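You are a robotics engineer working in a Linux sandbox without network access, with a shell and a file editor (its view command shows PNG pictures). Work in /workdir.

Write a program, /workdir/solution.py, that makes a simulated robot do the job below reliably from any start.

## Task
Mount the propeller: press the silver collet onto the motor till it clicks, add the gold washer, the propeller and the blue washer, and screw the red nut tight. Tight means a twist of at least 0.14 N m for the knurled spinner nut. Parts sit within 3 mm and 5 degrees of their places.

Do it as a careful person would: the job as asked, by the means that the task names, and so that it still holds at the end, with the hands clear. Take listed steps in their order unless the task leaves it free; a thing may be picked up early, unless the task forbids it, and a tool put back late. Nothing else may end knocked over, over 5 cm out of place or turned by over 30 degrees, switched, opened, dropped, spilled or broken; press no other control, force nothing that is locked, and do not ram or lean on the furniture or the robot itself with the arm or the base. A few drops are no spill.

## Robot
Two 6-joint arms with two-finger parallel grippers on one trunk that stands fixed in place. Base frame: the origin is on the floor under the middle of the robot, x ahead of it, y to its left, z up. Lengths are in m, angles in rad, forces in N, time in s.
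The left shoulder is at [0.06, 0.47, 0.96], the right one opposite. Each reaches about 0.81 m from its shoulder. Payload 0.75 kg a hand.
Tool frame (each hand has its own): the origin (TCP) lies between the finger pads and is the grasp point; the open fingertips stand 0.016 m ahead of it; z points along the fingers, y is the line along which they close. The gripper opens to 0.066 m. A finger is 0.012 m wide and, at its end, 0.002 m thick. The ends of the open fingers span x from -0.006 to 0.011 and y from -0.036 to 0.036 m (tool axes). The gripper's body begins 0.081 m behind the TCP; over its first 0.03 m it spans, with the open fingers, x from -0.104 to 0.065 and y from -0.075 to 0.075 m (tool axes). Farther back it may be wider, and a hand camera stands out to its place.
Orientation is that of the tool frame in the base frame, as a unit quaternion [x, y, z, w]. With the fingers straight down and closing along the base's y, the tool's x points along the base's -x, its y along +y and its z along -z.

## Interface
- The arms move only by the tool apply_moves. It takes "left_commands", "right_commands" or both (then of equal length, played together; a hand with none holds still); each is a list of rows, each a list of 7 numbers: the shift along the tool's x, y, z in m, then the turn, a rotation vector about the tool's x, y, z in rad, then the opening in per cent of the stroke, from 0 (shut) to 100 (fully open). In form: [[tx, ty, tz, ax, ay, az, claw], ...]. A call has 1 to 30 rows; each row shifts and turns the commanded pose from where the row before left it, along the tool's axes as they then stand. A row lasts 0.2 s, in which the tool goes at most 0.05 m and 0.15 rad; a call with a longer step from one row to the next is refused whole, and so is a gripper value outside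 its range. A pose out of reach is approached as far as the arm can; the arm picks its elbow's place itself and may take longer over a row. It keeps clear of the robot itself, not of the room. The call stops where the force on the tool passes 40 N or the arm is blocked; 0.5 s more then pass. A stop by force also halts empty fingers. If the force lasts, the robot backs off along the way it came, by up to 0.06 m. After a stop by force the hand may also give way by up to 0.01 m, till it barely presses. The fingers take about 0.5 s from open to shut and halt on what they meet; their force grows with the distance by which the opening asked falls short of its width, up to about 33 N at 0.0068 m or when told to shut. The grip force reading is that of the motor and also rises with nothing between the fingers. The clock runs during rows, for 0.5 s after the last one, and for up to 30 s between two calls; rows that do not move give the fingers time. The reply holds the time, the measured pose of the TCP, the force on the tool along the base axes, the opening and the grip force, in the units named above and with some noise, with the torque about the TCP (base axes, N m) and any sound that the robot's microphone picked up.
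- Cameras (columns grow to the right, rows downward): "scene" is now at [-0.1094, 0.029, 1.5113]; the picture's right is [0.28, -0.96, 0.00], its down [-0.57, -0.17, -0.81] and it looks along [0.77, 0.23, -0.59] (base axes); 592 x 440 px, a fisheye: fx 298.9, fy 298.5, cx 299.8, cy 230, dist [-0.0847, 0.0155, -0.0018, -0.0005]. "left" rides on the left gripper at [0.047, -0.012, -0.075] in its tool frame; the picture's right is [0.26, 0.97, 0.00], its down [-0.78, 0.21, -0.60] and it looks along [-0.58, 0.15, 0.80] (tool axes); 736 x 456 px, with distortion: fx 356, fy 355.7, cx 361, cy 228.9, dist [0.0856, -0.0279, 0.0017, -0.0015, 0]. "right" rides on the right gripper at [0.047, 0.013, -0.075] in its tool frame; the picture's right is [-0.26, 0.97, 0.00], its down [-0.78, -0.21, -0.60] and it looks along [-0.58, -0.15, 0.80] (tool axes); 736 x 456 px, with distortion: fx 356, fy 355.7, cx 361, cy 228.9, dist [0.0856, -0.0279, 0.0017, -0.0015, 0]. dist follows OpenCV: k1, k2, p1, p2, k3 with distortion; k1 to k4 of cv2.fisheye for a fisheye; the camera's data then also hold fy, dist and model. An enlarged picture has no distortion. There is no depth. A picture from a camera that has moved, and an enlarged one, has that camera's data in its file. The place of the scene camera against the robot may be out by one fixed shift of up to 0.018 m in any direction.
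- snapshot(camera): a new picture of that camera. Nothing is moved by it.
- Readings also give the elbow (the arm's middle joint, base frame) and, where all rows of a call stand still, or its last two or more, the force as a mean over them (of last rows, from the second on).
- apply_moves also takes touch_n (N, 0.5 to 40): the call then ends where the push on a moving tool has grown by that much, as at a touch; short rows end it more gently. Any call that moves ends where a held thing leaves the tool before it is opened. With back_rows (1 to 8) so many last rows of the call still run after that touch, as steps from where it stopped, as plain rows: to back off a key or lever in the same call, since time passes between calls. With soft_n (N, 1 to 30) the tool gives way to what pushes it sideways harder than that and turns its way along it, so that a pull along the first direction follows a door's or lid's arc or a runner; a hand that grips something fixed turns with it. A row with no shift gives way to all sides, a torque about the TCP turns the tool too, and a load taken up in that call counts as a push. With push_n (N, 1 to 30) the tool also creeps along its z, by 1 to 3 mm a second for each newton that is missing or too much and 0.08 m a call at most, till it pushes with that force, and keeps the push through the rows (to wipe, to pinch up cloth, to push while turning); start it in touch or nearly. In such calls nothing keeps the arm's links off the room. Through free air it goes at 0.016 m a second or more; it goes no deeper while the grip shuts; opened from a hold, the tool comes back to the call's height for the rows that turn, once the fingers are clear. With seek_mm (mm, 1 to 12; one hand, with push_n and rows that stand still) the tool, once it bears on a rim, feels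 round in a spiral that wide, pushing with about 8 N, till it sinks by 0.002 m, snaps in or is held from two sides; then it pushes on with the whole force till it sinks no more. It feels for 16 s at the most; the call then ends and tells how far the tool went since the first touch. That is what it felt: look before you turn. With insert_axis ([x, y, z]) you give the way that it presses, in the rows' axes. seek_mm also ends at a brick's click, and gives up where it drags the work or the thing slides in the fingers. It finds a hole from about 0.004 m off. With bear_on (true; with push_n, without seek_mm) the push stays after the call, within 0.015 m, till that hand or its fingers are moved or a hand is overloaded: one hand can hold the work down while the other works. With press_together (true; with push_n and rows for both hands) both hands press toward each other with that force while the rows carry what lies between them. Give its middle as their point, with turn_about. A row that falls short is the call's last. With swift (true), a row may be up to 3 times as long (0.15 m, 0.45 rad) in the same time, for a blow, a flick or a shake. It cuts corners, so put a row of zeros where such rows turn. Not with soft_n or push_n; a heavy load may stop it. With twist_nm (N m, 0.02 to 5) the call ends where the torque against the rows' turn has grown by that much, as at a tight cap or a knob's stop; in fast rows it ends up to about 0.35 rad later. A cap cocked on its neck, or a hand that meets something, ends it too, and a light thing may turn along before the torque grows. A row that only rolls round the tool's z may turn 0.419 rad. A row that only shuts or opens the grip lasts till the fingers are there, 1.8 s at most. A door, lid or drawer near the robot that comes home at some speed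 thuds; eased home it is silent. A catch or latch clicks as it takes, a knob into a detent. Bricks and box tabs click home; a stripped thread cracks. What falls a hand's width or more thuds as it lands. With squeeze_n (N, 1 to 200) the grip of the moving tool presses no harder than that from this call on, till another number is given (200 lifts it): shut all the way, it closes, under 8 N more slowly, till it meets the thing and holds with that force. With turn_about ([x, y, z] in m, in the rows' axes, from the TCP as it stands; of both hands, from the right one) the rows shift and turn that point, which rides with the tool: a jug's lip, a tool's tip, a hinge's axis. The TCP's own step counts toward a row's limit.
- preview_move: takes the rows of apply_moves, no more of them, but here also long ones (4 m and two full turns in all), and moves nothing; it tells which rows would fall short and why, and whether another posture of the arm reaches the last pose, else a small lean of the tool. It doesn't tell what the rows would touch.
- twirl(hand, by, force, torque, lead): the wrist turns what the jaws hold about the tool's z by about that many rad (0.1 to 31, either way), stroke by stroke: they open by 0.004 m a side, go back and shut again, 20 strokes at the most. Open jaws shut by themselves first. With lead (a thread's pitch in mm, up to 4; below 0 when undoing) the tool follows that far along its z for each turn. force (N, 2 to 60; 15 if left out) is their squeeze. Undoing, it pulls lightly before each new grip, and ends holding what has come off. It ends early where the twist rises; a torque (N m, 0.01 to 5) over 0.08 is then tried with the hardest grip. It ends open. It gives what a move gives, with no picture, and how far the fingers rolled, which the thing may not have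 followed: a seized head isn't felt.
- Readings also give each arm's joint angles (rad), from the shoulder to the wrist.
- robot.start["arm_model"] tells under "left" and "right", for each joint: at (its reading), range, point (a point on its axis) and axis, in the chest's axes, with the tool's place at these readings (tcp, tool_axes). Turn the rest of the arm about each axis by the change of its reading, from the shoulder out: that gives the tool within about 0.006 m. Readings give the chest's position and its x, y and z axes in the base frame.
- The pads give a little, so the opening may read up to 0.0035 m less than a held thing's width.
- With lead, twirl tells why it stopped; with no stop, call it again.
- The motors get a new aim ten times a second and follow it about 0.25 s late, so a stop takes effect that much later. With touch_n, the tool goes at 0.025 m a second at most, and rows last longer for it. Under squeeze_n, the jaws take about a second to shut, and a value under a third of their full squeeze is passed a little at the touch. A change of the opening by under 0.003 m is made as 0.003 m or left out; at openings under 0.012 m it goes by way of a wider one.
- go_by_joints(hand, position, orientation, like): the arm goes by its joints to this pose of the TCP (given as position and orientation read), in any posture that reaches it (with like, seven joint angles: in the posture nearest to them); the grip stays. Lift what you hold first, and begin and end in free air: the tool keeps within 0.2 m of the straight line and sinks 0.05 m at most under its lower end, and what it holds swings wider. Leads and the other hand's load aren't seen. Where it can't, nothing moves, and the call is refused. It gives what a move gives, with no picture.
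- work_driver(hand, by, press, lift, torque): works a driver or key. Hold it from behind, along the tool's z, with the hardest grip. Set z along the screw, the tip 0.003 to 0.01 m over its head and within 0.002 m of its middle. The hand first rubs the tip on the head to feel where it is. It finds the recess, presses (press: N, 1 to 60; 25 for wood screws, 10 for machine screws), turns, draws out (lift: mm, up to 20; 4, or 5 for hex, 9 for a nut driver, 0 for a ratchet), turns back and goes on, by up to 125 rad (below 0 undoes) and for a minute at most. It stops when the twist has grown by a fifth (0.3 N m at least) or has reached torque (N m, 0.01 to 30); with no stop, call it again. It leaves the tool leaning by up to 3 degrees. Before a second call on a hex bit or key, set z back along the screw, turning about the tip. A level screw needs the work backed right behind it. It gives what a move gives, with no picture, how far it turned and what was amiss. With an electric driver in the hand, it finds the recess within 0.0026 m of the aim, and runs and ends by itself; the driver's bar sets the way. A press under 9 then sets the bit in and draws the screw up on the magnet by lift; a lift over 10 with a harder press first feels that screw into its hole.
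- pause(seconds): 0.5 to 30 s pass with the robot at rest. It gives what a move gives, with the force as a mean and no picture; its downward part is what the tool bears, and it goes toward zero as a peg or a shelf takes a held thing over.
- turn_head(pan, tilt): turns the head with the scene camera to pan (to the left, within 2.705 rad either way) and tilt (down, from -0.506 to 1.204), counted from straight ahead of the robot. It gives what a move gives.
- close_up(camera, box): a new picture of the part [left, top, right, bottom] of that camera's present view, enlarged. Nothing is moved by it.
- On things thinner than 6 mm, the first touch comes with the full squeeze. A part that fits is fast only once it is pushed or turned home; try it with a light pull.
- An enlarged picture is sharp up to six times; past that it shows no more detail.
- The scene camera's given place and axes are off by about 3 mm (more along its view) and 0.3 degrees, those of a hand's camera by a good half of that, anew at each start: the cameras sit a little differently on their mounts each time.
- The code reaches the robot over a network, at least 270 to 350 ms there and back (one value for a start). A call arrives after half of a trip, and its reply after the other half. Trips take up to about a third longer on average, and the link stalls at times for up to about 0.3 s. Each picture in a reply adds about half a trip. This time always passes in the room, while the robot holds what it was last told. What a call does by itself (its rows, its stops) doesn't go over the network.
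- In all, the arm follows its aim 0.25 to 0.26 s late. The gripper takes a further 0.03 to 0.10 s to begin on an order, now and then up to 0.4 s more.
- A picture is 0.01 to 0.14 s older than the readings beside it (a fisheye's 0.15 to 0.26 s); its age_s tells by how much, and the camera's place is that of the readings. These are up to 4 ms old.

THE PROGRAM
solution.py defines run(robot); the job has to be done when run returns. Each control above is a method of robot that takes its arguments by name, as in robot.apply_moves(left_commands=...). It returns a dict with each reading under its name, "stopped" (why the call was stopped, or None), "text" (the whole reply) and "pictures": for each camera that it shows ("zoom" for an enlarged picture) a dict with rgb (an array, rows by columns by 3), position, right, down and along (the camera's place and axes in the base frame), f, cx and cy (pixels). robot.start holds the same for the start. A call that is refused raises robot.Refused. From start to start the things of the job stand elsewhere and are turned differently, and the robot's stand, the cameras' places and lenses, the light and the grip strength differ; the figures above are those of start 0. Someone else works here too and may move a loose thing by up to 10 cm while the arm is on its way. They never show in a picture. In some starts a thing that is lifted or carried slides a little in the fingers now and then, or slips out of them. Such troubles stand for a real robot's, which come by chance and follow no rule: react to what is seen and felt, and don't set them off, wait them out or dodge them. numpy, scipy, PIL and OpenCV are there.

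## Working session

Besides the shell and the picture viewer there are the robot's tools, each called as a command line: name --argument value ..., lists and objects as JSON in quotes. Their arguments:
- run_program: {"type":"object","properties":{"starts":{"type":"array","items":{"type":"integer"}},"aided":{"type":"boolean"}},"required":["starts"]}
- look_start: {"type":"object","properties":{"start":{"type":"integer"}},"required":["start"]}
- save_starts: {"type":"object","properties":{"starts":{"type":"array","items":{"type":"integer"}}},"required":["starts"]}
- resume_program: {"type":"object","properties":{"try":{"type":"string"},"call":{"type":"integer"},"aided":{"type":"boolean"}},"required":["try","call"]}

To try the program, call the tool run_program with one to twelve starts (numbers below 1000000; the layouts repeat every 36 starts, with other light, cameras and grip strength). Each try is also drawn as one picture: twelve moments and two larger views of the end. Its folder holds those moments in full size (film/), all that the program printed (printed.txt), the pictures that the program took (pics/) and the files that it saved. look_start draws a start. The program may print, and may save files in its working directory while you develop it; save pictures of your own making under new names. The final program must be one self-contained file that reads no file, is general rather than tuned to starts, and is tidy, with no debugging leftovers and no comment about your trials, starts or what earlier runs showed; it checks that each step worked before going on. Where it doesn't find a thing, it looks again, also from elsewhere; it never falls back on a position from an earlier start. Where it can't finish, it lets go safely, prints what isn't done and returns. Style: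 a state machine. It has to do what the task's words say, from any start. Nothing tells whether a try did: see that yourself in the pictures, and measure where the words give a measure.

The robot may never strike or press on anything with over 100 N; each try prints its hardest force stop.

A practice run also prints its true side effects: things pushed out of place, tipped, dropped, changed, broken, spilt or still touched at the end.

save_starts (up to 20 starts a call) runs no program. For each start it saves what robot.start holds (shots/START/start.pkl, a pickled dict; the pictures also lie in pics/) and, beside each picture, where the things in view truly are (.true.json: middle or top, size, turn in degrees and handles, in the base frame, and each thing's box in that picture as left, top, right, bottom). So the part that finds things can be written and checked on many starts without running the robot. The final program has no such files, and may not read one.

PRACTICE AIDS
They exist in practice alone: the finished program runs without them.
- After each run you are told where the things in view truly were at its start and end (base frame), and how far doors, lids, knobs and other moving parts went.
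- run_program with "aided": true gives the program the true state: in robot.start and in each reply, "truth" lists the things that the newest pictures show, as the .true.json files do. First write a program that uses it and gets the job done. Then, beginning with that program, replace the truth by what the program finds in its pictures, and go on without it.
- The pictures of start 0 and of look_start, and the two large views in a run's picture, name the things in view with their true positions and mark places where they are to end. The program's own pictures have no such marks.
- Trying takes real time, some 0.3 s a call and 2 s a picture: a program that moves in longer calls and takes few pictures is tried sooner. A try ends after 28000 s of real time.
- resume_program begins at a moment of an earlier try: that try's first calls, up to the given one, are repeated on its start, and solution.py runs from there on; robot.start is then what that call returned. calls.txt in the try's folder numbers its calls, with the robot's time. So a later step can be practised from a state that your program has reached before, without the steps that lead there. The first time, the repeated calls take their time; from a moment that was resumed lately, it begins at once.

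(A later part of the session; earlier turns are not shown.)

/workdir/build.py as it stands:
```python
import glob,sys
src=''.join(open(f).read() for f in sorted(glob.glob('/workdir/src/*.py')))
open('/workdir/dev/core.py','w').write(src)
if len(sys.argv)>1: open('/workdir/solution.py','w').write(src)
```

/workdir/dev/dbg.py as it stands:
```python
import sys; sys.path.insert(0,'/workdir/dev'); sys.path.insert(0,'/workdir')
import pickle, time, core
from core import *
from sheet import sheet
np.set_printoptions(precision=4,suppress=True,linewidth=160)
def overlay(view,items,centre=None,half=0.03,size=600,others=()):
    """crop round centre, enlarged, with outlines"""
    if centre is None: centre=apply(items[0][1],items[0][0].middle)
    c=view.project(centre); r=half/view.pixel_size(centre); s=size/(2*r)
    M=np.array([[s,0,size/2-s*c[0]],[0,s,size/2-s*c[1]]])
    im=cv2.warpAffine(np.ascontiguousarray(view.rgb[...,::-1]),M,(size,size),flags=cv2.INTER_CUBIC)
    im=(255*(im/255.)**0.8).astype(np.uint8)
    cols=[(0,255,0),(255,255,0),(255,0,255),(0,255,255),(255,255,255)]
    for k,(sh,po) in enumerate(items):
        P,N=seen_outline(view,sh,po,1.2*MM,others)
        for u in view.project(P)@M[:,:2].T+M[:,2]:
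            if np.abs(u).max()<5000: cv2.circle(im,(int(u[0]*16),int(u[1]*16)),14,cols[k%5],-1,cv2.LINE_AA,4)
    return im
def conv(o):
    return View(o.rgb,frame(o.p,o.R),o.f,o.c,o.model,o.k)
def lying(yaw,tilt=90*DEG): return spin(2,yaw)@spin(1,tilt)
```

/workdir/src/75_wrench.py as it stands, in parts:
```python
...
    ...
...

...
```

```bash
                     + np.maximum(2.5 - angle_between(towards, seen_from - point) / (20 * DEG), 0) ** 2
                     + 0.1 * np.abs(arm.model.angles(tools[-1]) - arm.angles).sum(-1) + 0.5 * arm.parked)

    def obstruction(a, *index):
        arm, tool = arms[a], tools[a][index]
        sight = np.linspace(point, apply(tool, arm.model.mount[:3, 3]), 25)[4:]
        gap = room.clearance(arm, arm.model.angles(tool[None]), 0, FULL_OPENING)[0]
        return tightness(gap - 18 * MM) + max(3 - cdist(sight, room.points).min() / (7 * MM), 0) ** 2

    _, index = cheapest(np.array(costs), obstruction)
    if index is None:
        return None, None
    return arms[index[0]], arms[index[0]].model.angles(tools[index[0]][index[1:]])
E
cat > 75_wrench.py <<'E'


# ---------------------------------------------------------------- turning the nut

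PITCH = 1.25 * MM


class Wrench:
    """An arm that turns the nut by strokes: clockwise with shut fingers, and back with open ones.

    The hand goes round the nut at a lean, as it seldom reaches straight above it.  The fingers
    pinch at `grasp` (the tool's pose in the frame of the nut) when a stroke begins.
    """

    OPENING = 41 * MM

    def __init__(self, arm, grasp, sweep):
        self.arm, self.grasp, self.sweep = arm, grasp, sweep
        self.done, self.droop = 0.0, np.zeros(3)

    @classmethod
    def best(cls, arms, room, nut):
        """The wrench with the longest easy stroke and the most upright hand; or None."""
        step, best, most = 5 * DEG, None, 0.0
        turns = spin(2, np.arange(72) * step)
        for arm, grip in itertools.product(arms, grips(range(-50, 51, 10), (10, 30, 0))):
            tools = nut @ turns @ grip.pose
            angles, higher = arm.model.angles(tools), arm.model.angles(shifted(tools, 15 * MM * UP))
            easy = np.minimum(arm.model.room(angles), arm.model.room(higher)) > 0.12
            easy &= np.abs(np.roll(angles, 1, 0) - angles).max(1) < 3 * step
            if easy.sum() * step <= most:
                continue
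            easy[easy] = room.clearance(arm, angles[easy], grip.width, grip.opening) > 5 * MM
            runs = np.cumprod([np.roll(easy, k) for k in range(72)], 0).sum(0)
            sweep = (runs.max() - 1) * step
            if sweep * np.cos(grip.lean) > most:
                most = sweep * np.cos(grip.lean)
                best = cls(arm, turns[runs.argmax()] @ grip.pose, sweep)
        return best

    def angles(self, nut, turn):
        """The joint angles at so far into the stroke."""
        return self.arm.model.angles(shifted(nut @ spin(2, -turn) @ self.grasp, self.droop))

    def path(self, nut, end, step):
        count = int(np.ceil(abs(end - self.done) / step)) + 1
        return self.angles(nut, np.linspace(self.done, end, max(count, 2))[1:])

    def turn(self, nut, squeeze, step, **options):
        """Grip the nut and make one stroke; tells why it stopped short, if so."""
        arm = self.arm
        arm.grip(0, squeeze)
        if abs(arm.width - 2 * NUT.radius) > 6 * MM:
            raise Interrupted("the fingers missed the nut")
        stopped = arm.command(arm.aims_for(self.path(nut, self.sweep, step), True), **options)
        offset = inverse(nut) @ arm.pose @ inverse(self.grasp)
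        middle = self.sweep / 2
        self.done = np.clip(middle + wrap(-np.arctan2(offset[1, 0], offset[0, 0]) - middle), 0, self.sweep)
        return stopped

    def back(self, nut):
        """Open and go back to where a stroke begins, learning how far the hand droops there."""
        self.arm.grip(self.OPENING)
        self.arm.follow(self.path(nut, 0.0, 0.13), afresh=True)
        self.done = 0.0
        error = (nut @ self.grasp - self.arm.pose)[:3, 3]
        self.droop = np.clip(self.droop + (0.3, 0.3, 0.5) * error, -8 * MM, 8 * MM)
E
cat > 80_job.py <<'E'


# ---------------------------------------------------------------- the job

ORDER = (COLLET, GOLD, PROPELLER, BLUE, NUT)
BOSS_TOP, SHAFT_TIP = 102 * MM, 118 * MM
STUD_TIP = BOSS_TOP + COLLET.height
SEATS = dict(zip(ORDER, BOSS_TOP + np.array([0, 5, 18, 30, 35]) * MM))
TIPS = {shape: SHAFT_TIP if shape is COLLET else STUD_TIP for shape in ORDER}
HOVER = 22 * MM
SEATED = 2.5 * MM
# The nut has to take 0.14 N m.  The twist is reckoned from the motors, hence the margin.
TWIST = 0.22
# Tool poses for calibrating the left arm (x, y, z, lean, roll); mirrored for the right one.
CALIBRATION = ((0.33, 0.30, 1.07, 0.0, -0.5), (0.36, 0.08, 1.06, 0.3, 0.6),
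               (0.43, -0.02, 1.07, 0.55, -0.9), (0.47, 0.22, 1.05, 0.5, -2.0))
# Where, from the motor, the hand cameras look for a part that the head camera does not show.
SWEEP_SPOTS = ((0.09, 0.0), (-0.06, -0.08), (-0.06, 0.08), (0.0, -0.18), (0.0, 0.2),
               (-0.05, -0.34), (-0.05, 0.34), (0.12, -0.2), (0.12, 0.2))
MOST_VISITS = 15


class State(enum.Enum):
    CALIBRATE = enum.auto()
    SURVEY = enum.auto()
    INSPECT = enum.auto()
    SWEEP = enum.auto()
    CHOOSE = enum.auto()
    PICK = enum.auto()
    SET_DOWN = enum.auto()
    ALIGN = enum.auto()
    SEAT = enum.auto()
    PRESS = enum.auto()
    ENGAGE = enum.auto()
    RELEASE = enum.auto()
    CHECK = enum.auto()
    REACH = enum.auto()
    SCREW = enum.auto()
    TIGHTEN = enum.auto()
    RECOVER = enum.auto()
    GIVE_UP = enum.auto()
    DONE = enum.auto()


class Job:
    """The state machine.  Each state is a method that returns the next state."""

    def __init__(self, robot):
        self.robot = robot
        self.arms = [Arm(robot, side) for side in ("left", "right")]
        self.eyes = Eyes(robot)
        self.motor = self.block = None
        # By part: its pose on the bench, the poses at which it may lie, its pose on the motor.
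        self.loose, self.leads, self.mounted = {}, {}, {}
        # The part in work; `grasp` is the tool's pose in its frame for as long as it is carried.
        self.part = self.planner = self.plan = self.grasp = None
        self.failures, self.misses = [], 0
        self.clicked = self.tight = False
        self.wrench = self.nut = None
        self.visits = collections.Counter()

    def run(self, state=State.CALIBRATE):
        while state is not State.DONE:
            self.visits[state, len(self.mounted)] += 1
            if self.tries(state) > MOST_VISITS:
                state = State.GIVE_UP
            state = self.step(state)

    def step(self, state):
        try:
            return getattr(self, state.name.lower())()
        except (Interrupted, self.robot.Refused) as trouble:
            print(f"{state.name} was interrupted: {trouble}")
            return State.DONE if state is State.GIVE_UP else State.RECOVER

    def tries(self, state):
        return self.visits[state, len(self.mounted)]

    # ---- shared helpers

    @property
    def wanted(self):
        return [shape for shape in ORDER if shape not in self.mounted]

    @property
    def stack(self):
        return [(MOTOR, self.motor), *self.mounted.items()]

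    def room(self, without=None):
        guessed = [(shape, leads[0][0]) for shape, leads in self.leads.items() if leads]
        things = [*self.mounted.items(), *self.loose.items(), *guessed]
        if self.nut is not None:
            things.append((NUT, self.nut))
        return Room(self.motor, self.block, [t for t in things if t[0] is not without])

    def on_motor(self, height):
        return shifted(self.motor, height * UP)

    def go(self, arm, angles):
        """Take the arm to these joint angles, once the other one is out of the way."""
        self.park(*(other for other in self.arms if other is not arm))
        load = None if self.grasp is None else apply(inverse(self.grasp), bulk(self.part))[::3]
        arm.travel(self.room().route(arm, angles, load))

    def park(self, *arms):
        for arm in arms:
            if not arm.parked:
                arm.travel([arm.home] if self.motor is None else self.room().route(arm, arm.home))

    # ---- finding things

    def calibrate(self):
        """Find out where the cameras and the hands truly are, and where the motor stands."""
        self.park(*self.arms)
        self.eyes.survey()
        bench, shots = self.eyes.map, []
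        for arm in self.arms:
            for x, y, z, lean, roll in CALIBRATION:
                position = np.array([x, y * arm.outward, z])
                heading = np.arctan2(*(position - arm.shoulder)[1::-1])
                roll = roll * arm.outward + 0.4 * np.sin(2 * (self.tries(State.CALIBRATE) - 1))
                arm.travel([solve(arm.shoulder, frame(position) @ spin(2, heading)
                                  @ spin(1, np.pi - lean) @ spin(2, roll))])
                view = self.eyes.snapshot(arm.side)
                angles = solve(arm.shoulder, view.pose @ inverse(arm.model.mount))
                matches = bench.place(view, True)
                if matches:
                    shots.append((arm.model, angles, view.pose, matches[0], rays_to(bench.camera, matches[1])))
            self.park(arm)
        if any(sum(shot[0] is arm.model for shot in shots) < 2 for arm in self.arms):
            return State.CALIBRATE
        correction, poses = calibrate(bench.camera, [arm.model for arm in self.arms], shots)
        self.eyes.correct_head(correction)
        for (model, angles, *_), pose in zip(shots, poses):
            model.sightings.append((angles, pose))
        bench = self.eyes.map
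        spots = grid(np.arange(0.26, 0.62, 2 * MM), np.arange(-0.32, 0.45, 2 * MM))
        fits = [fit(bench.tiles, MOTOR, pose, leeway((2, 2, 0.01), 0))
                for pose in search(bench.top, MOTOR, spots, 2)]
        fits = [found for found in fits if found.convincing]
        if not fits:
            return State.CALIBRATE
        self.motor = max(fits, key=lambda found: found.score).pose
        return self.take_stock()

    def survey(self):
        self.park(*self.arms)
        self.eyes.survey()
        return self.take_stock()

    def take_stock(self):
        """Keep the parts that the new map shows unmoved, and search it for the others."""
        bench = self.eyes.map
        spots = self.motor[:2, 3] + grid(np.arange(-0.2, 0.15, 2 * MM), np.arange(-0.42, 0.42, 2 * MM))
        for shape in self.wanted:
            pose = self.loose.pop(shape, None)
            if pose is not None and fit(bench.tiles, shape, pose, leeway(0.7, 1.5), self.stack).convincing:
                self.loose[shape] = pose
            else:
                self.leads[shape] = self.leads_in(bench.top, bench.tiles, shape, spots)
        return State.INSPECT

    def leads_in(self, top, views, shape, spots):
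        """Poses at which the part may lie, the likeliest first, each with the views that show it."""
        spots = spots[norm(spots - self.motor[:2, 3]) > 26 * MM]
        fits = [fit(views, shape, pose, leeway((2, 2, 0.01), (4, 4, 5)), self.stack)
                for pose in search(top, shape, spots, 6 if shape is COLLET else 3)]
        fits = [found for found in fits if found.score > 0.4 * max(f.score for f in fits)]

        def promise(found):
            failed = sum(norm(tool[:3, 3] - found.pose[:3, 3]) < 25 * MM for tool in self.failures)
            return found.score * 0.7 ** failed

        return [(found.pose, views) for found in sorted(fits, key=promise, reverse=True)]

    def look_at(self, point, seen_from, without=None):
        """Bring a hand camera to see the point from another side; gives that arm, or None."""
        arm, angles = viewpoint(self.arms, self.room(without), point, seen_from)
        if arm:
            arm.opening = FULL_OPENING
            self.go(arm, angles)
        return arm

    def inspect(self):
        """Look closely at each lead, until one of them turns out to be the part."""
        for shape in self.wanted:
            while shape not in self.loose and self.leads.get(shape):
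                pose, views = self.leads[shape][0]
                middle = apply(pose, shape.middle)
                arm = self.look_at(middle, views[0].eye, shape)
                found = arm and triangulate(views, self.eyes.from_hand(arm, middle), shape, pose, self.stack)
                if found and found.convincing:
                    self.loose[shape], self.leads[shape] = levelled(found.pose), []
                    if shape is BLUE and found.pose[2, 3] > BENCH_Z + 14 * MM:
                        self.block = find_block(self.eyes.map.top, found.pose)
                else:
                    self.leads[shape].pop(0)
        if self.wanted[0] in self.loose:
            self.misses = 0
            return State.CHOOSE
        self.misses += 1
        return State.CHECK if self.misses % 5 == 1 else State.SWEEP

    def sweep(self):
        """Search one more stretch of the bench with a hand camera."""
        shape = self.wanted[0]
        offset = SWEEP_SPOTS[(self.tries(State.SWEEP) - 1) % len(SWEEP_SPOTS)]
        point = self.motor[:3, 3] + (*offset, 0)
        arm = self.look_at(point, self.eyes.wide.eye)
        if arm:
            top = self.eyes.around_hand(arm).from_above(point[:2] - 0.2, (500, 500), 0.8 * MM)
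            spots = point[:2] + grid(span(0.13, 2 * MM), span(0.13, 2 * MM))
            self.leads[shape] = self.leads_in(top, [top], shape, spots)[:2]
        return State.INSPECT

    # ---- moving a part

    def nut_in_the_way(self):
        """Whether the nut lies on the propeller, or where the mounted blades will cover it."""
        if NUT not in self.loose:
            return False
        nut = apply(self.loose[NUT], NUT.skin[0])
        return (cdist(nut, apply(self.loose[PROPELLER], bulk(PROPELLER))).min() < 6 * MM
                or norm(nut.mean(0) - self.motor[:3, 3]) < 0.1)

    def plan_for(self, shape, aside=False):
        """Plan to mount the part, or just to lay it aside; tells whether there is a way."""
        self.part, pose = shape, self.loose[shape]
        self.planner = Planner(self.arms, shape, self.on_motor(SEATS[shape]), TIPS[shape] + HOVER - SEATS[shape],
                               self.room(shape), self.eyes.wide.eye, self.failures)
        self.plan = Plan(np.inf) if aside else self.planner.direct(pose)
        if self.plan.cost > RELAY_COST:
            relayed = self.planner.by_relay(pose, free_rests(self.eyes.map.top, self.planner.room, shape))
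            self.plan = min(self.plan, relayed, key=lambda plan: plan.cost)
        return self.plan.arm is not None

    def choose(self):
        shape = self.wanted[0]
        if shape is PROPELLER and self.nut_in_the_way() and self.plan_for(NUT, aside=True):
            return State.PICK
        if self.plan_for(shape):
            return State.PICK
        del self.loose[shape]
        return State.SURVEY

    def pick(self):
        arm, shape, pose = self.plan.arm, self.part, self.plan.origin
        out = way_out(pose, self.planner.room)
        arm.opening = self.plan.grip.opening
        self.go(arm, arm.model.angles(shifted(pose @ self.plan.grasp, out)))
        view = self.eyes.from_hand(arm, apply(pose, shape.middle), 0.09)
        found = fit([view], shape, pose, leeway((1.5, 1.5, 0.7), 1.5), self.stack)
        del self.loose[shape]
        target = found.pose @ self.plan.grasp
        self.failures.append(target)
        if not found.convincing:
            return State.SURVEY
        arm.glide(shifted(target, 0.35 * out))
        arm.settle(shifted(target, 0.35 * out), 1.5 * MM, 4 * MM)
        arm.glide(shifted(target, 1.0 * MM * UP), 4 * MM)
        arm.settle(target, 1.2 * MM, 1.2 * MM)
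        arm.grip(0)
        if self.holding():
            arm.glide(shifted(arm.pose, out))
        if not self.holding():
            return State.RECOVER
        self.failures.pop()
        self.grasp = self.plan.grasp
        return State.ALIGN if self.plan.relay is None else State.SET_DOWN

    def holding(self):
        return self.plan.grip.fits(self.plan.arm.width)

    def held_pose(self):
        return self.plan.arm.pose @ inverse(self.grasp)

    def measure_grasp(self):
        """Look at the part in the fingers; tells whether it was seen there."""
        if not self.holding():
            raise Interrupted("the part has slipped out")
        arm, shape = self.plan.arm, self.part
        views = [self.eyes.from_hand(arm, apply(self.held_pose(), shape.middle), 0.09),
                 self.eyes.from_head(apply(self.held_pose(), shape.middle), arm)]
        found = in_fingers(views, shape, self.held_pose(), arm.pose, self.stack)
        if found.support > 0.1:
            self.grasp = inverse(found.pose) @ arm.pose
        return found.support > 0.1

    def set_down(self):
        """Lay the part on the bench: where it was planned, or on any free spot, or where it was."""
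        plan, arm = self.plan, self.plan.arm
        choices = ([] if plan.relay is None else [plan.relay],
                   free_rests(self.eyes.map.top, self.planner.room, self.part))
        rest = plan.origin
        for rests in choices:
            landing = self.planner.landing(plan, self.grasp, rests)
            if landing is not None:
                rest = landing
                break
        self.go(arm, arm.model.angles(shifted(rest @ self.grasp, LIFT * UP)))
        self.measure_grasp()
        arm.glide(shifted(rest @ self.grasp, 8 * MM * UP))
        arm.glide(shifted(rest @ self.grasp, -1.5 * MM * UP), 2 * MM)
        arm.push(-3, self.held_pose()[:3, 3])
        self.grasp = None
        arm.withdraw(plan.grip.opening)
        return State.SURVEY

    # ---- putting it on the motor

    def tool_for(self, height):
        """The tool's pose that holds the part upright on the motor's axis at this height."""
        heading = self.held_pose()[:3, 0]
        return self.on_motor(height) @ spin(2, np.arctan2(heading[1], heading[0])) @ self.grasp

    def height(self):
        return self.held_pose()[2, 3] - BENCH_Z

    def align(self):
        """Bring the part over the motor, from the side that suits, and see how it is held."""
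        arm, grip, room, before = self.plan.arm, self.plan.grip, self.room(), self.grasp
        costs = self.planner.mounting(arm, self.grasp)
        if self.part is PROPELLER:
            for pose in self.loose.values():
                gaps = [norm((apply(self.motor @ turn, BLADES) - pose[:3, 3])[:, :2]).min() for turn in AROUND]
                costs = costs + np.maximum(3 - np.array(gaps) / 0.04, 0) ** 2
        tools = self.planner.seat @ AROUND @ self.grasp
        _, index = cheapest(costs, lambda k: tightness(10 * MM + room.clearance(
            arm, arm.model.angles(tools[k][None]), grip.width, grip.opening)[0]))
        if index is None:
            return State.SET_DOWN
        self.go(arm, arm.model.angles(shifted(tools[index], self.planner.rise * UP)))
        if not self.measure_grasp():
            return State.SET_DOWN
        swing = angle_between(before[2, :3], self.grasp[2, :3])
        return State.ALIGN if swing > 8 * DEG else State.SEAT

    def seat(self):
        """Feel the part onto the shaft or the stud, and down as far as it goes."""
        arm, shape, tip = self.plan.arm, self.part, TIPS[self.part]
        arm.heard = ""
        arm.glide(self.tool_for(tip + 8 * MM), 4 * MM)
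        arm.settle(self.tool_for(tip + 7 * MM), 1.5 * MM, 5 * MM)
        arm.seek()
        if self.height() > tip - 2 * MM or norm((self.held_pose() - self.motor)[:2, 3]) > 4 * MM:
            return self.lift_off()
        if shape is NUT:
            return State.ENGAGE
        for _ in range(2):
            if self.height() > SEATS[shape] + 5 * MM and self.holding():
                arm.glide(self.tool_for(self.height()), afresh=True)
                arm.seek()
        return State.PRESS if shape is COLLET else State.RELEASE

    def lift_off(self):
        """Draw the part up from the motor, to try once more."""
        arm = self.plan.arm
        arm.glide(shifted(arm.pose, (TIPS[self.part] + 12 * MM - self.height()) * UP), 4 * MM, afresh=True)
        return State.SET_DOWN if self.tries(State.SEAT) % 4 == 0 else State.ALIGN

    def is_fast(self):
        """Whether the held part stays where it is under a light pull."""
        arm, before = self.plan.arm, self.held_pose()[:3, 3]
        arm.push(6, before)
        fast = self.held_pose()[2, 3] - before[2] < 2.5 * MM
        arm.push(0, before)
        return fast

    def press(self):
        """Press the collet down, harder and harder, until it clicks."""
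        arm = self.plan.arm
        arm.glide(self.tool_for(self.height() - MM), afresh=True)
        for force in (8, 13, 17, 21, 25, 29, 33):
            if "snap" in arm.heard or arm.push(-force, self.held_pose()[:3, 3]):
                break
        arm.push(0, self.held_pose()[:3, 3])
        self.clicked = "snap" in arm.heard or "click" in arm.heard or self.is_fast()
        return State.RELEASE if self.clicked else self.lift_off()

    def engage(self):
        """Turn the nut, lightly pressed on, as far as this grasp allows, so that its thread takes."""
        arm, room = self.plan.arm, self.room()
        turns = self.motor @ spin(2, -np.arange(0, 100, 4) * DEG) @ inverse(self.motor)
        path = arm.model.angles(turns @ self.tool_for(self.height() - 3 * MM))
        easy = (arm.model.room(path) > 0.02) & (room.clearance(arm, path, 0, self.plan.grip.opening) > -2 * MM)
        easy[1:] &= np.abs(np.diff(path, axis=0)).max(1) < 15 * DEG
        easy[0] = True
        arm.command(arm.aims_for(path[np.cumprod(easy) > 0], True))
        if self.tries(State.ENGAGE) > 2 or self.is_fast():
            return State.RELEASE
        return self.lift_off()

    def release(self):
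        self.plan.arm.regain()
        self.grasp = None
        self.plan.arm.withdraw(self.plan.grip.opening)
        return State.CHECK

    def seat_of(self, shape):
        """Where the part belongs, given how high the one below it was seen to sit."""
        below = ORDER[ORDER.index(shape) - 1]
        lift = self.mounted[below][2, 3] - BENCH_Z - SEATS[below] if below in self.mounted else 0
        return self.on_motor(SEATS[shape] + lift)

    def check(self):
        """See whether the next part sits on the motor: from the head and, in doubt, from a hand."""
        shape = self.wanted[0]
        seat, rise = self.seat_of(shape), TIPS[shape] - SEATS[shape]
        middle = apply(seat, shape.middle)
        self.park(*self.arms)
        views = [self.eyes.from_head(middle)]
        found = on_axis(views, shape, seat, rise, self.stack)
        if not found.convincing and self.tries(State.CHECK) % 2 == 0:
            arm = self.look_at(middle, views[0].eye)
            views = [self.eyes.from_hand(arm, middle)] if arm else views
            found = on_axis(views, shape, seat, rise, self.stack)
        self.nut = None
        if not found.convincing:
            return State.SURVEY
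        self.loose.pop(shape, None)
        self.leads[shape] = []
        seated = (found.pose[2, 3] - seat[2, 3] < SEATED and angle_between(found.pose[:3, 2], UP) < 5 * DEG)
        if shape is NUT and not (seated and self.tight):
            self.nut, self.tight = self.on_motor(found.pose[2, 3] - BENCH_Z), False
            return State.REACH
        if not seated or not self.clicked:
            self.loose[shape] = found.pose
            return State.CHOOSE
        self.mounted[shape] = found.pose
        self.failures.clear()
        print(f"The {shape.name} is mounted.")
        if self.wanted:
            return State.SURVEY
        self.park(*self.arms)
        return State.DONE

    # ---- screwing the nut down

    def reach(self):
        """Choose how to turn the nut, and put the open fingers round it."""
        swept = [(PROPELLER, self.mounted[PROPELLER] @ turn) for turn in AROUND[:18:2]]
        self.wrench = Wrench.best(self.arms, Room(self.motor, None, swept), self.seat_of(NUT))
        if self.wrench is None:
            return State.GIVE_UP
        arm, angles = self.wrench.arm, self.wrench.angles(self.nut, 0.0)
        arm.opening = Wrench.OPENING + 9 * MM
        self.go(arm, arm.raised(angles, 60 * MM))
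        arm.travel([angles], speed=0.2)
        arm.settle(self.nut @ self.wrench.grasp, 2 * MM, 2.5 * MM)
        return State.SCREW if self.measure_nut() else State.RECOVER

    def measure_nut(self):
        """Look at the nut between the open fingers; tells whether it was seen there."""
        arm, middle = self.wrench.arm, apply(self.nut, NUT.middle)
        views = [self.eyes.from_hand(arm, middle, 0.09), self.eyes.from_head(middle, arm)]
        found = on_axis(views, NUT, self.seat_of(NUT), STUD_TIP - SEATS[NUT], self.stack)
        if found.convincing:
            self.nut = self.on_motor(found.pose[2, 3] - BENCH_Z)
        return found.convincing

    def thread_left(self):
        return self.nut[2, 3] - self.seat_of(NUT)[2, 3]

    def screw(self):
        """Run the nut down for up to two turns, with a light grip that would slip at its seat."""
        before = self.thread_left()
        advance = PITCH * self.wrench.sweep / (2 * np.pi)
        strokes = int(min(before - 0.4 * MM, 2.2 * PITCH) / advance)
        for _ in range(strokes):
            stopped = self.wrench.turn(self.nut, 10, 0.12)
            if stopped:
                raise Interrupted(stopped)
            self.nut = shifted(self.nut, -advance * UP)
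            self.wrench.back(self.nut)
        if strokes > 0 and not self.measure_nut():
            return State.RECOVER
        stalled = before - self.thread_left() < 0.3 * strokes * advance
        return State.TIGHTEN if strokes < 1 or stalled or self.thread_left() < PITCH else State.SCREW

    def tighten(self):
        """Turn with a firm grip, until the nut has resisted the twist in two strokes running."""
        squeeze = 24 if self.tries(State.TIGHTEN) == 1 else 200
        resisted = 0
        for _ in range(int(2.5 * np.pi / self.wrench.sweep) + 3):
            stopped = self.wrench.turn(self.nut, squeeze, 0.06, twist_nm=TWIST) or ""
            self.wrench.back(self.nut)
            resisted = resisted + 1 if "twist" in stopped or "torque" in stopped else 0
            if resisted == 2:
                self.tight = True
                self.wrench.arm.withdraw(Wrench.OPENING + 9 * MM)
                return State.CHECK
        return State.SCREW if self.measure_nut() else State.RECOVER

    # ---- when something goes wrong

    def recover(self):
        """Go on with the part if it is still in the fingers; else get clear and look again."""
        if self.grasp is not None:
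            arm = self.plan.arm
            arm.grip(0)
            on_shaft = norm((self.held_pose() - self.motor)[:2, 3]) < 3 * MM and self.height() < TIPS[self.part]
            if self.holding() and not on_shaft:
                arm.travel([arm.raised(arm.angles, 25 * MM)], speed=0.25)
                mounts = self.plan.relay is None and self.tries(State.RECOVER) % 3 > 0
                return State.ALIGN if mounts else State.SET_DOWN
            self.grasp = None
        for arm in self.arms:
            if not arm.parked:
                arm.withdraw(min(max(arm.opening, arm.width + 12 * MM), FULL_OPENING))
        return State.CALIBRATE if self.motor is None else State.CHECK

    def give_up(self):
        print("Not mounted:", ", ".join(shape.name for shape in self.wanted))
        if self.grasp is not None and self.holding():
            self.set_down()
        self.grasp = None
        self.recover()
        self.park(*self.arms)
        return State.DONE


def run(robot):
    Job(robot).run()
E
sed -i 's/from dataclasses import dataclass, field/from dataclasses import dataclass/' 00_head.py
cd ..; python3 build.py; python3 -c "
import sys; sys.path.insert(0,'dev'); import core"; python3 -m pyflakes dev/core.py 2>&1 | head
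```

```text
python3.13: No module named pyflakes
```

```bash
cd /workdir; wc -l src/*.py; tail -5 src/80_job.py; tail -3 src/75_wrench.py; python3 build.py; python3 -c "
import sys; sys.path.insert(0,'dev'); import core; print('ok')"; cat solution.py; grep -n "attitudes\|aim_known\|\.claw\|\.force\|\.torque\|lies_down\|PINCH =" src/*.py
```

```text
   24 src/00_head.py
   77 src/10_geometry.py
  144 src/20_view.py
   36 src/25_hand.py
  270 src/30_shapes.py
   24 src/35_parts.py
  113 src/38_search.py
  116 src/40_bench.py
  125 src/50_kinematics.py
  184 src/55_arm.py
   78 src/60_eyes.py
  100 src/65_room.py
  249 src/70_plan.py
   67 src/75_wrench.py
  523 src/80_job.py
 2130 total
        return State.DONE


def run(robot):
    Job(robot).run()
        self.done = 0.0
        error = (nut @ self.grasp - self.arm.pose)[:3, 3]
        self.droop = np.clip(self.droop + (0.3, 0.3, 0.5) * error, -8 * MM, 8 * MM)
ok
import sys; sys.path.insert(0,'/workdir/dev')
import rig, exp1
def run(robot):
    t=robot.start.get('truth'); t=t['things'] if isinstance(t,dict) else t
    nut=[x for x in t if x['name']=='knurled spinner nut']
    rig.launch(robot, exp1.screw if nut and nut[0]['centre'][2]>0.95 else exp1.blue)
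src/25_hand.py:13:PINCH = np.array([3.0, 0.0, 10.5]) * MM
src/38_search.py:22:def lies_down(pose):
src/38_search.py:74:    for tilt in span(18 * DEG, 6 * DEG) if lies_down(pose) else [0]:
src/70_plan.py:91:    if not lies_down(pose):
src/70_plan.py:132:        if self.shape is PROPELLER or lies_down(pose):
src/70_plan.py:170:        if self.shape is GOLD and lies_down(pose):
```

```bash
cd /workdir; ls; wc -l src/*; cat src/build.py; cat dev/rig.py; cat dev/wrap.py
```

```text
__pycache__
build.py
dev
pics
runs
sheet.py
shots
solution.py
src
start0
tab.py
v
   24 src/00_head.py
   77 src/10_geometry.py
  144 src/20_view.py
   36 src/25_hand.py
  270 src/30_shapes.py
   24 src/35_parts.py
  113 src/38_search.py
  116 src/40_bench.py
  125 src/50_kinematics.py
  184 src/55_arm.py
   78 src/60_eyes.py
  100 src/65_room.py
  249 src/70_plan.py
   67 src/75_wrench.py
  523 src/80_job.py
 2130 total
"""dev instrumentation: traces, overlays, checkpoints"""
import os; os.environ['OMP_NUM_THREADS']=os.environ['OPENBLAS_NUM_THREADS']='1'
import sys; sys.path.insert(0,'/workdir/dev'); sys.path.insert(0,'/workdir')
import core, pickle, time, copyreg, io, wrap as W
from core import *
from dbg import overlay
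np.set_printoptions(precision=1,suppress=True,linewidth=200)
S6=np.array([1e3]*3+[57.3]*3)
NAMES={'collet':COLLET,'drive washer':GOLD,'propeller':PROPELLER,'prop washer':BLUE,'knurled spinner nut':NUT}
SH={s.name:s for s in (*ORDER,MOTOR)}
G={'robot':None,'job':None,'k':0,'depth':0,'pics':True}
class P(pickle.Pickler):
    def persistent_id(s,o):
        if isinstance(o,Shape): return o.name
        if o is G['robot']: return 'robot'
    def reducer_override(s,o):
        if isinstance(o,View): o.maps={}
        return NotImplemented
class U(pickle.Unpickler):
    def persistent_load(s,i): return G['robot'] if i=='robot' else SH[i]
def restore(path): return U(open(path,'rb')).load()
def desc(shape,pose):
    m=apply(pose,shape.middle); a=pose[:3,2]
    return f"{m[0]*1e3:.1f} {m[1]*1e3:.1f} {(m[2]-BENCH_Z)*1e3:.1f} tilt {np.arccos(np.clip(a[2],-1,1))/DEG:.1f}@{np.arctan2(a[1],a[0])/DEG:.0f}"
def tr(shape):
    for n,t in truth(G['robot'].last).items():
        if NAMES.get(n) is shape: c=np.array(t['centre'])*1e3; return f"T[{c[0]:.0f} {c[1]:.0f} {c[2]-860:.0f} t{t['tilt']}]"
    return ''
def shot(tag,views,shape,poses,others):
    if not G['pics']: return
    ims=[overlay(v,[(shape,p) for p in poses],half=0.036,size=360,others=others) for v in views if v.contains(v.project(apply(poses[0],shape.middle)),0)][-2:]
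    if ims: G['k']+=1; cv2.imwrite(f"f{G['k']:03d}_{tag}_{shape.name.split()[0]}.jpg",np.hstack(ims))
def patch():
    fit0,tri0=core.fit,core.triangulate
    def fit(views,shape,pose,spread,others=(),**k):
        f=fit0(views,shape,pose,spread,others,**k); who=sys._getframe(1).f_code.co_name
        if who not in('triangulate','leads_in','<listcomp>'):
            print(f"   fit[{who}] {shape.name}: {desc(shape,f.pose)} sup {f.support:.2f} col {f.colour:.2f} moved",difference(f.pose,pose)*S6,tr(shape),'' if all(getattr(v,'placed',1) for v in views) else 'UNPLACED')
            if who!='is_there': shot(who,views,shape,[f.pose],others)
        return f
    def tri(first,second,shape,pose,others):
        f=tri0(first,second,shape,pose,others)
        print(f"   tri {shape.name}: {desc(shape,f.pose)} sup {f.support:.2f} col {f.colour:.2f} from {desc(shape,pose)}",tr(shape),'' if second.placed else 'UNPLACED'); shot('tri',[*first,second],shape,[f.pose],others)
        return f
    core.fit,core.triangulate=fit,tri
    learn0=ArmModel.learn
    def learn(s,q,cam):
        d=difference(cam,s.camera(q))*S6; learn0(s,q,cam); print('   learn surprise',d,'rest',s.rest*S6)
    ArmModel.learn=learn
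    def wrapm(name):
        f=getattr(Arm,name)
        def g(s,target,*a,**k):
            n=G['robot'].n; r=f(s,target,*a,**k)
            snd=[l for l in s.reply['text'].split('\n') if any(w in l.lower() for w in('sound','click','thud','crack','hear'))]
            if name in('glide','settle'): print(f"   [{G['robot'].n}] {name} x{G['robot'].n-n} left",difference(target,s.pose)*S6,'F',s.force,f'w {s.width*1e3:.1f}',*snd)
            elif name=='travel': print(f"   [{G['robot'].n}] travel {s.side} via {len(target)-1} q",np.round(target[-1],2).tolist(),'left',(target[-1]-s.angles)/DEG,f'w {s.width*1e3:.1f}',*snd)
            else: print(f"   [{G['robot'].n}] grip {target*1e3:.0f} -> {s.width*1e3:.1f} F",s.force,s.reply[s.side+'_finger_force'],*snd)
            return r
        setattr(Arm,name,g)
    for n in('glide','settle','travel','grip'): wrapm(n)
    step0=Job.step
    def step(s,state):
        r=G['robot']; G['job']=s
        print(f"== {state.name} {s.part.name if s.part else ''} call {r.n} clock {r.clock:.0f} cpu {time.process_time():.0f}")
        if state.name in G.get('save',()): P(open(f'ck_{r.n}_{state.name}.pkl','wb')).dump(s)
        nxt=step0(s,state)
        if state.name=='CHOOSE' and s.plan.arm: p=s.plan; print(f"   plan {s.part.name} cost {p.cost:.1f} {p.arm.side} h {p.grip.height*1e3:.1f} lean {p.grip.lean/DEG:.0f}",'' if p.relay is None else 'relay '+desc(s.part,p.relay))
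        if state.name=='CALIBRATE' and s.motor is not None: print('   motor',s.motor[:3,3]*1e3)
        return nxt
    Job.step=step
def truth(r):
    T=r.get('truth'); T=T['things'] if isinstance(T,dict) else T
    return {t['name']:t for t in T or []}
def launch(robot,main=None,save=()):
    def go(r):
        G['robot']=r; G['save']=save; patch()
        (main or core.run)(r)
        print('END clock',r.clock,'cpu',time.process_time())
    W.launch(robot,go)
"""logging proxy round the robot"""
import pickle,cv2,numpy as np,contextlib,sys,os,traceback,time
class Proxy:
    def __init__(s,robot):
        s._r=robot; s.Refused=robot.Refused; s.start=robot.start; s._f=open('calls.pkl','wb'); s.n=0; s._put('start',{},robot.start); s.last=robot.start; s.clock=0
    def _put(s,name,kw,r):
        r=dict(r)
        if r.get('pictures'): r['pictures']={k:dict(p,rgb=cv2.imencode('.png',p['rgb'])[1]) for k,p in r['pictures'].items()}
        pickle.dump((name,kw,r),s._f); s._f.flush()
    def __getattr__(s,name):
        def call(**kw):
            s.n+=1
            try: r=getattr(s._r,name)(**kw)
            except s.Refused as e: s._put(name,kw,{'refused':str(e)}); print('REFUSED',name,e); raise
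            s._put(name,kw,r); s.last=r; s.clock=r.get('clock',s.clock)
            if r.get('stopped'): print(f'   [{s.n}] STOP',r['stopped'])
            return r
        return call
def calls(path):
    f=open(path,'rb')
    while True:
        try: name,kw,r=pickle.load(f)
        except EOFError: return
        for p in (r.get('pictures') or {}).values(): p['rgb']=cv2.imdecode(p['rgb'],cv2.IMREAD_UNCHANGED)
        yield name,kw,r
def launch(robot,main):
    cv2.setNumThreads(1)
    with open('out.txt','w',buffering=1) as f, contextlib.redirect_stdout(f):
        try: main(Proxy(robot))
        except Exception: traceback.print_exc(file=f); raisecat: src/build.py: No such file or directory
```

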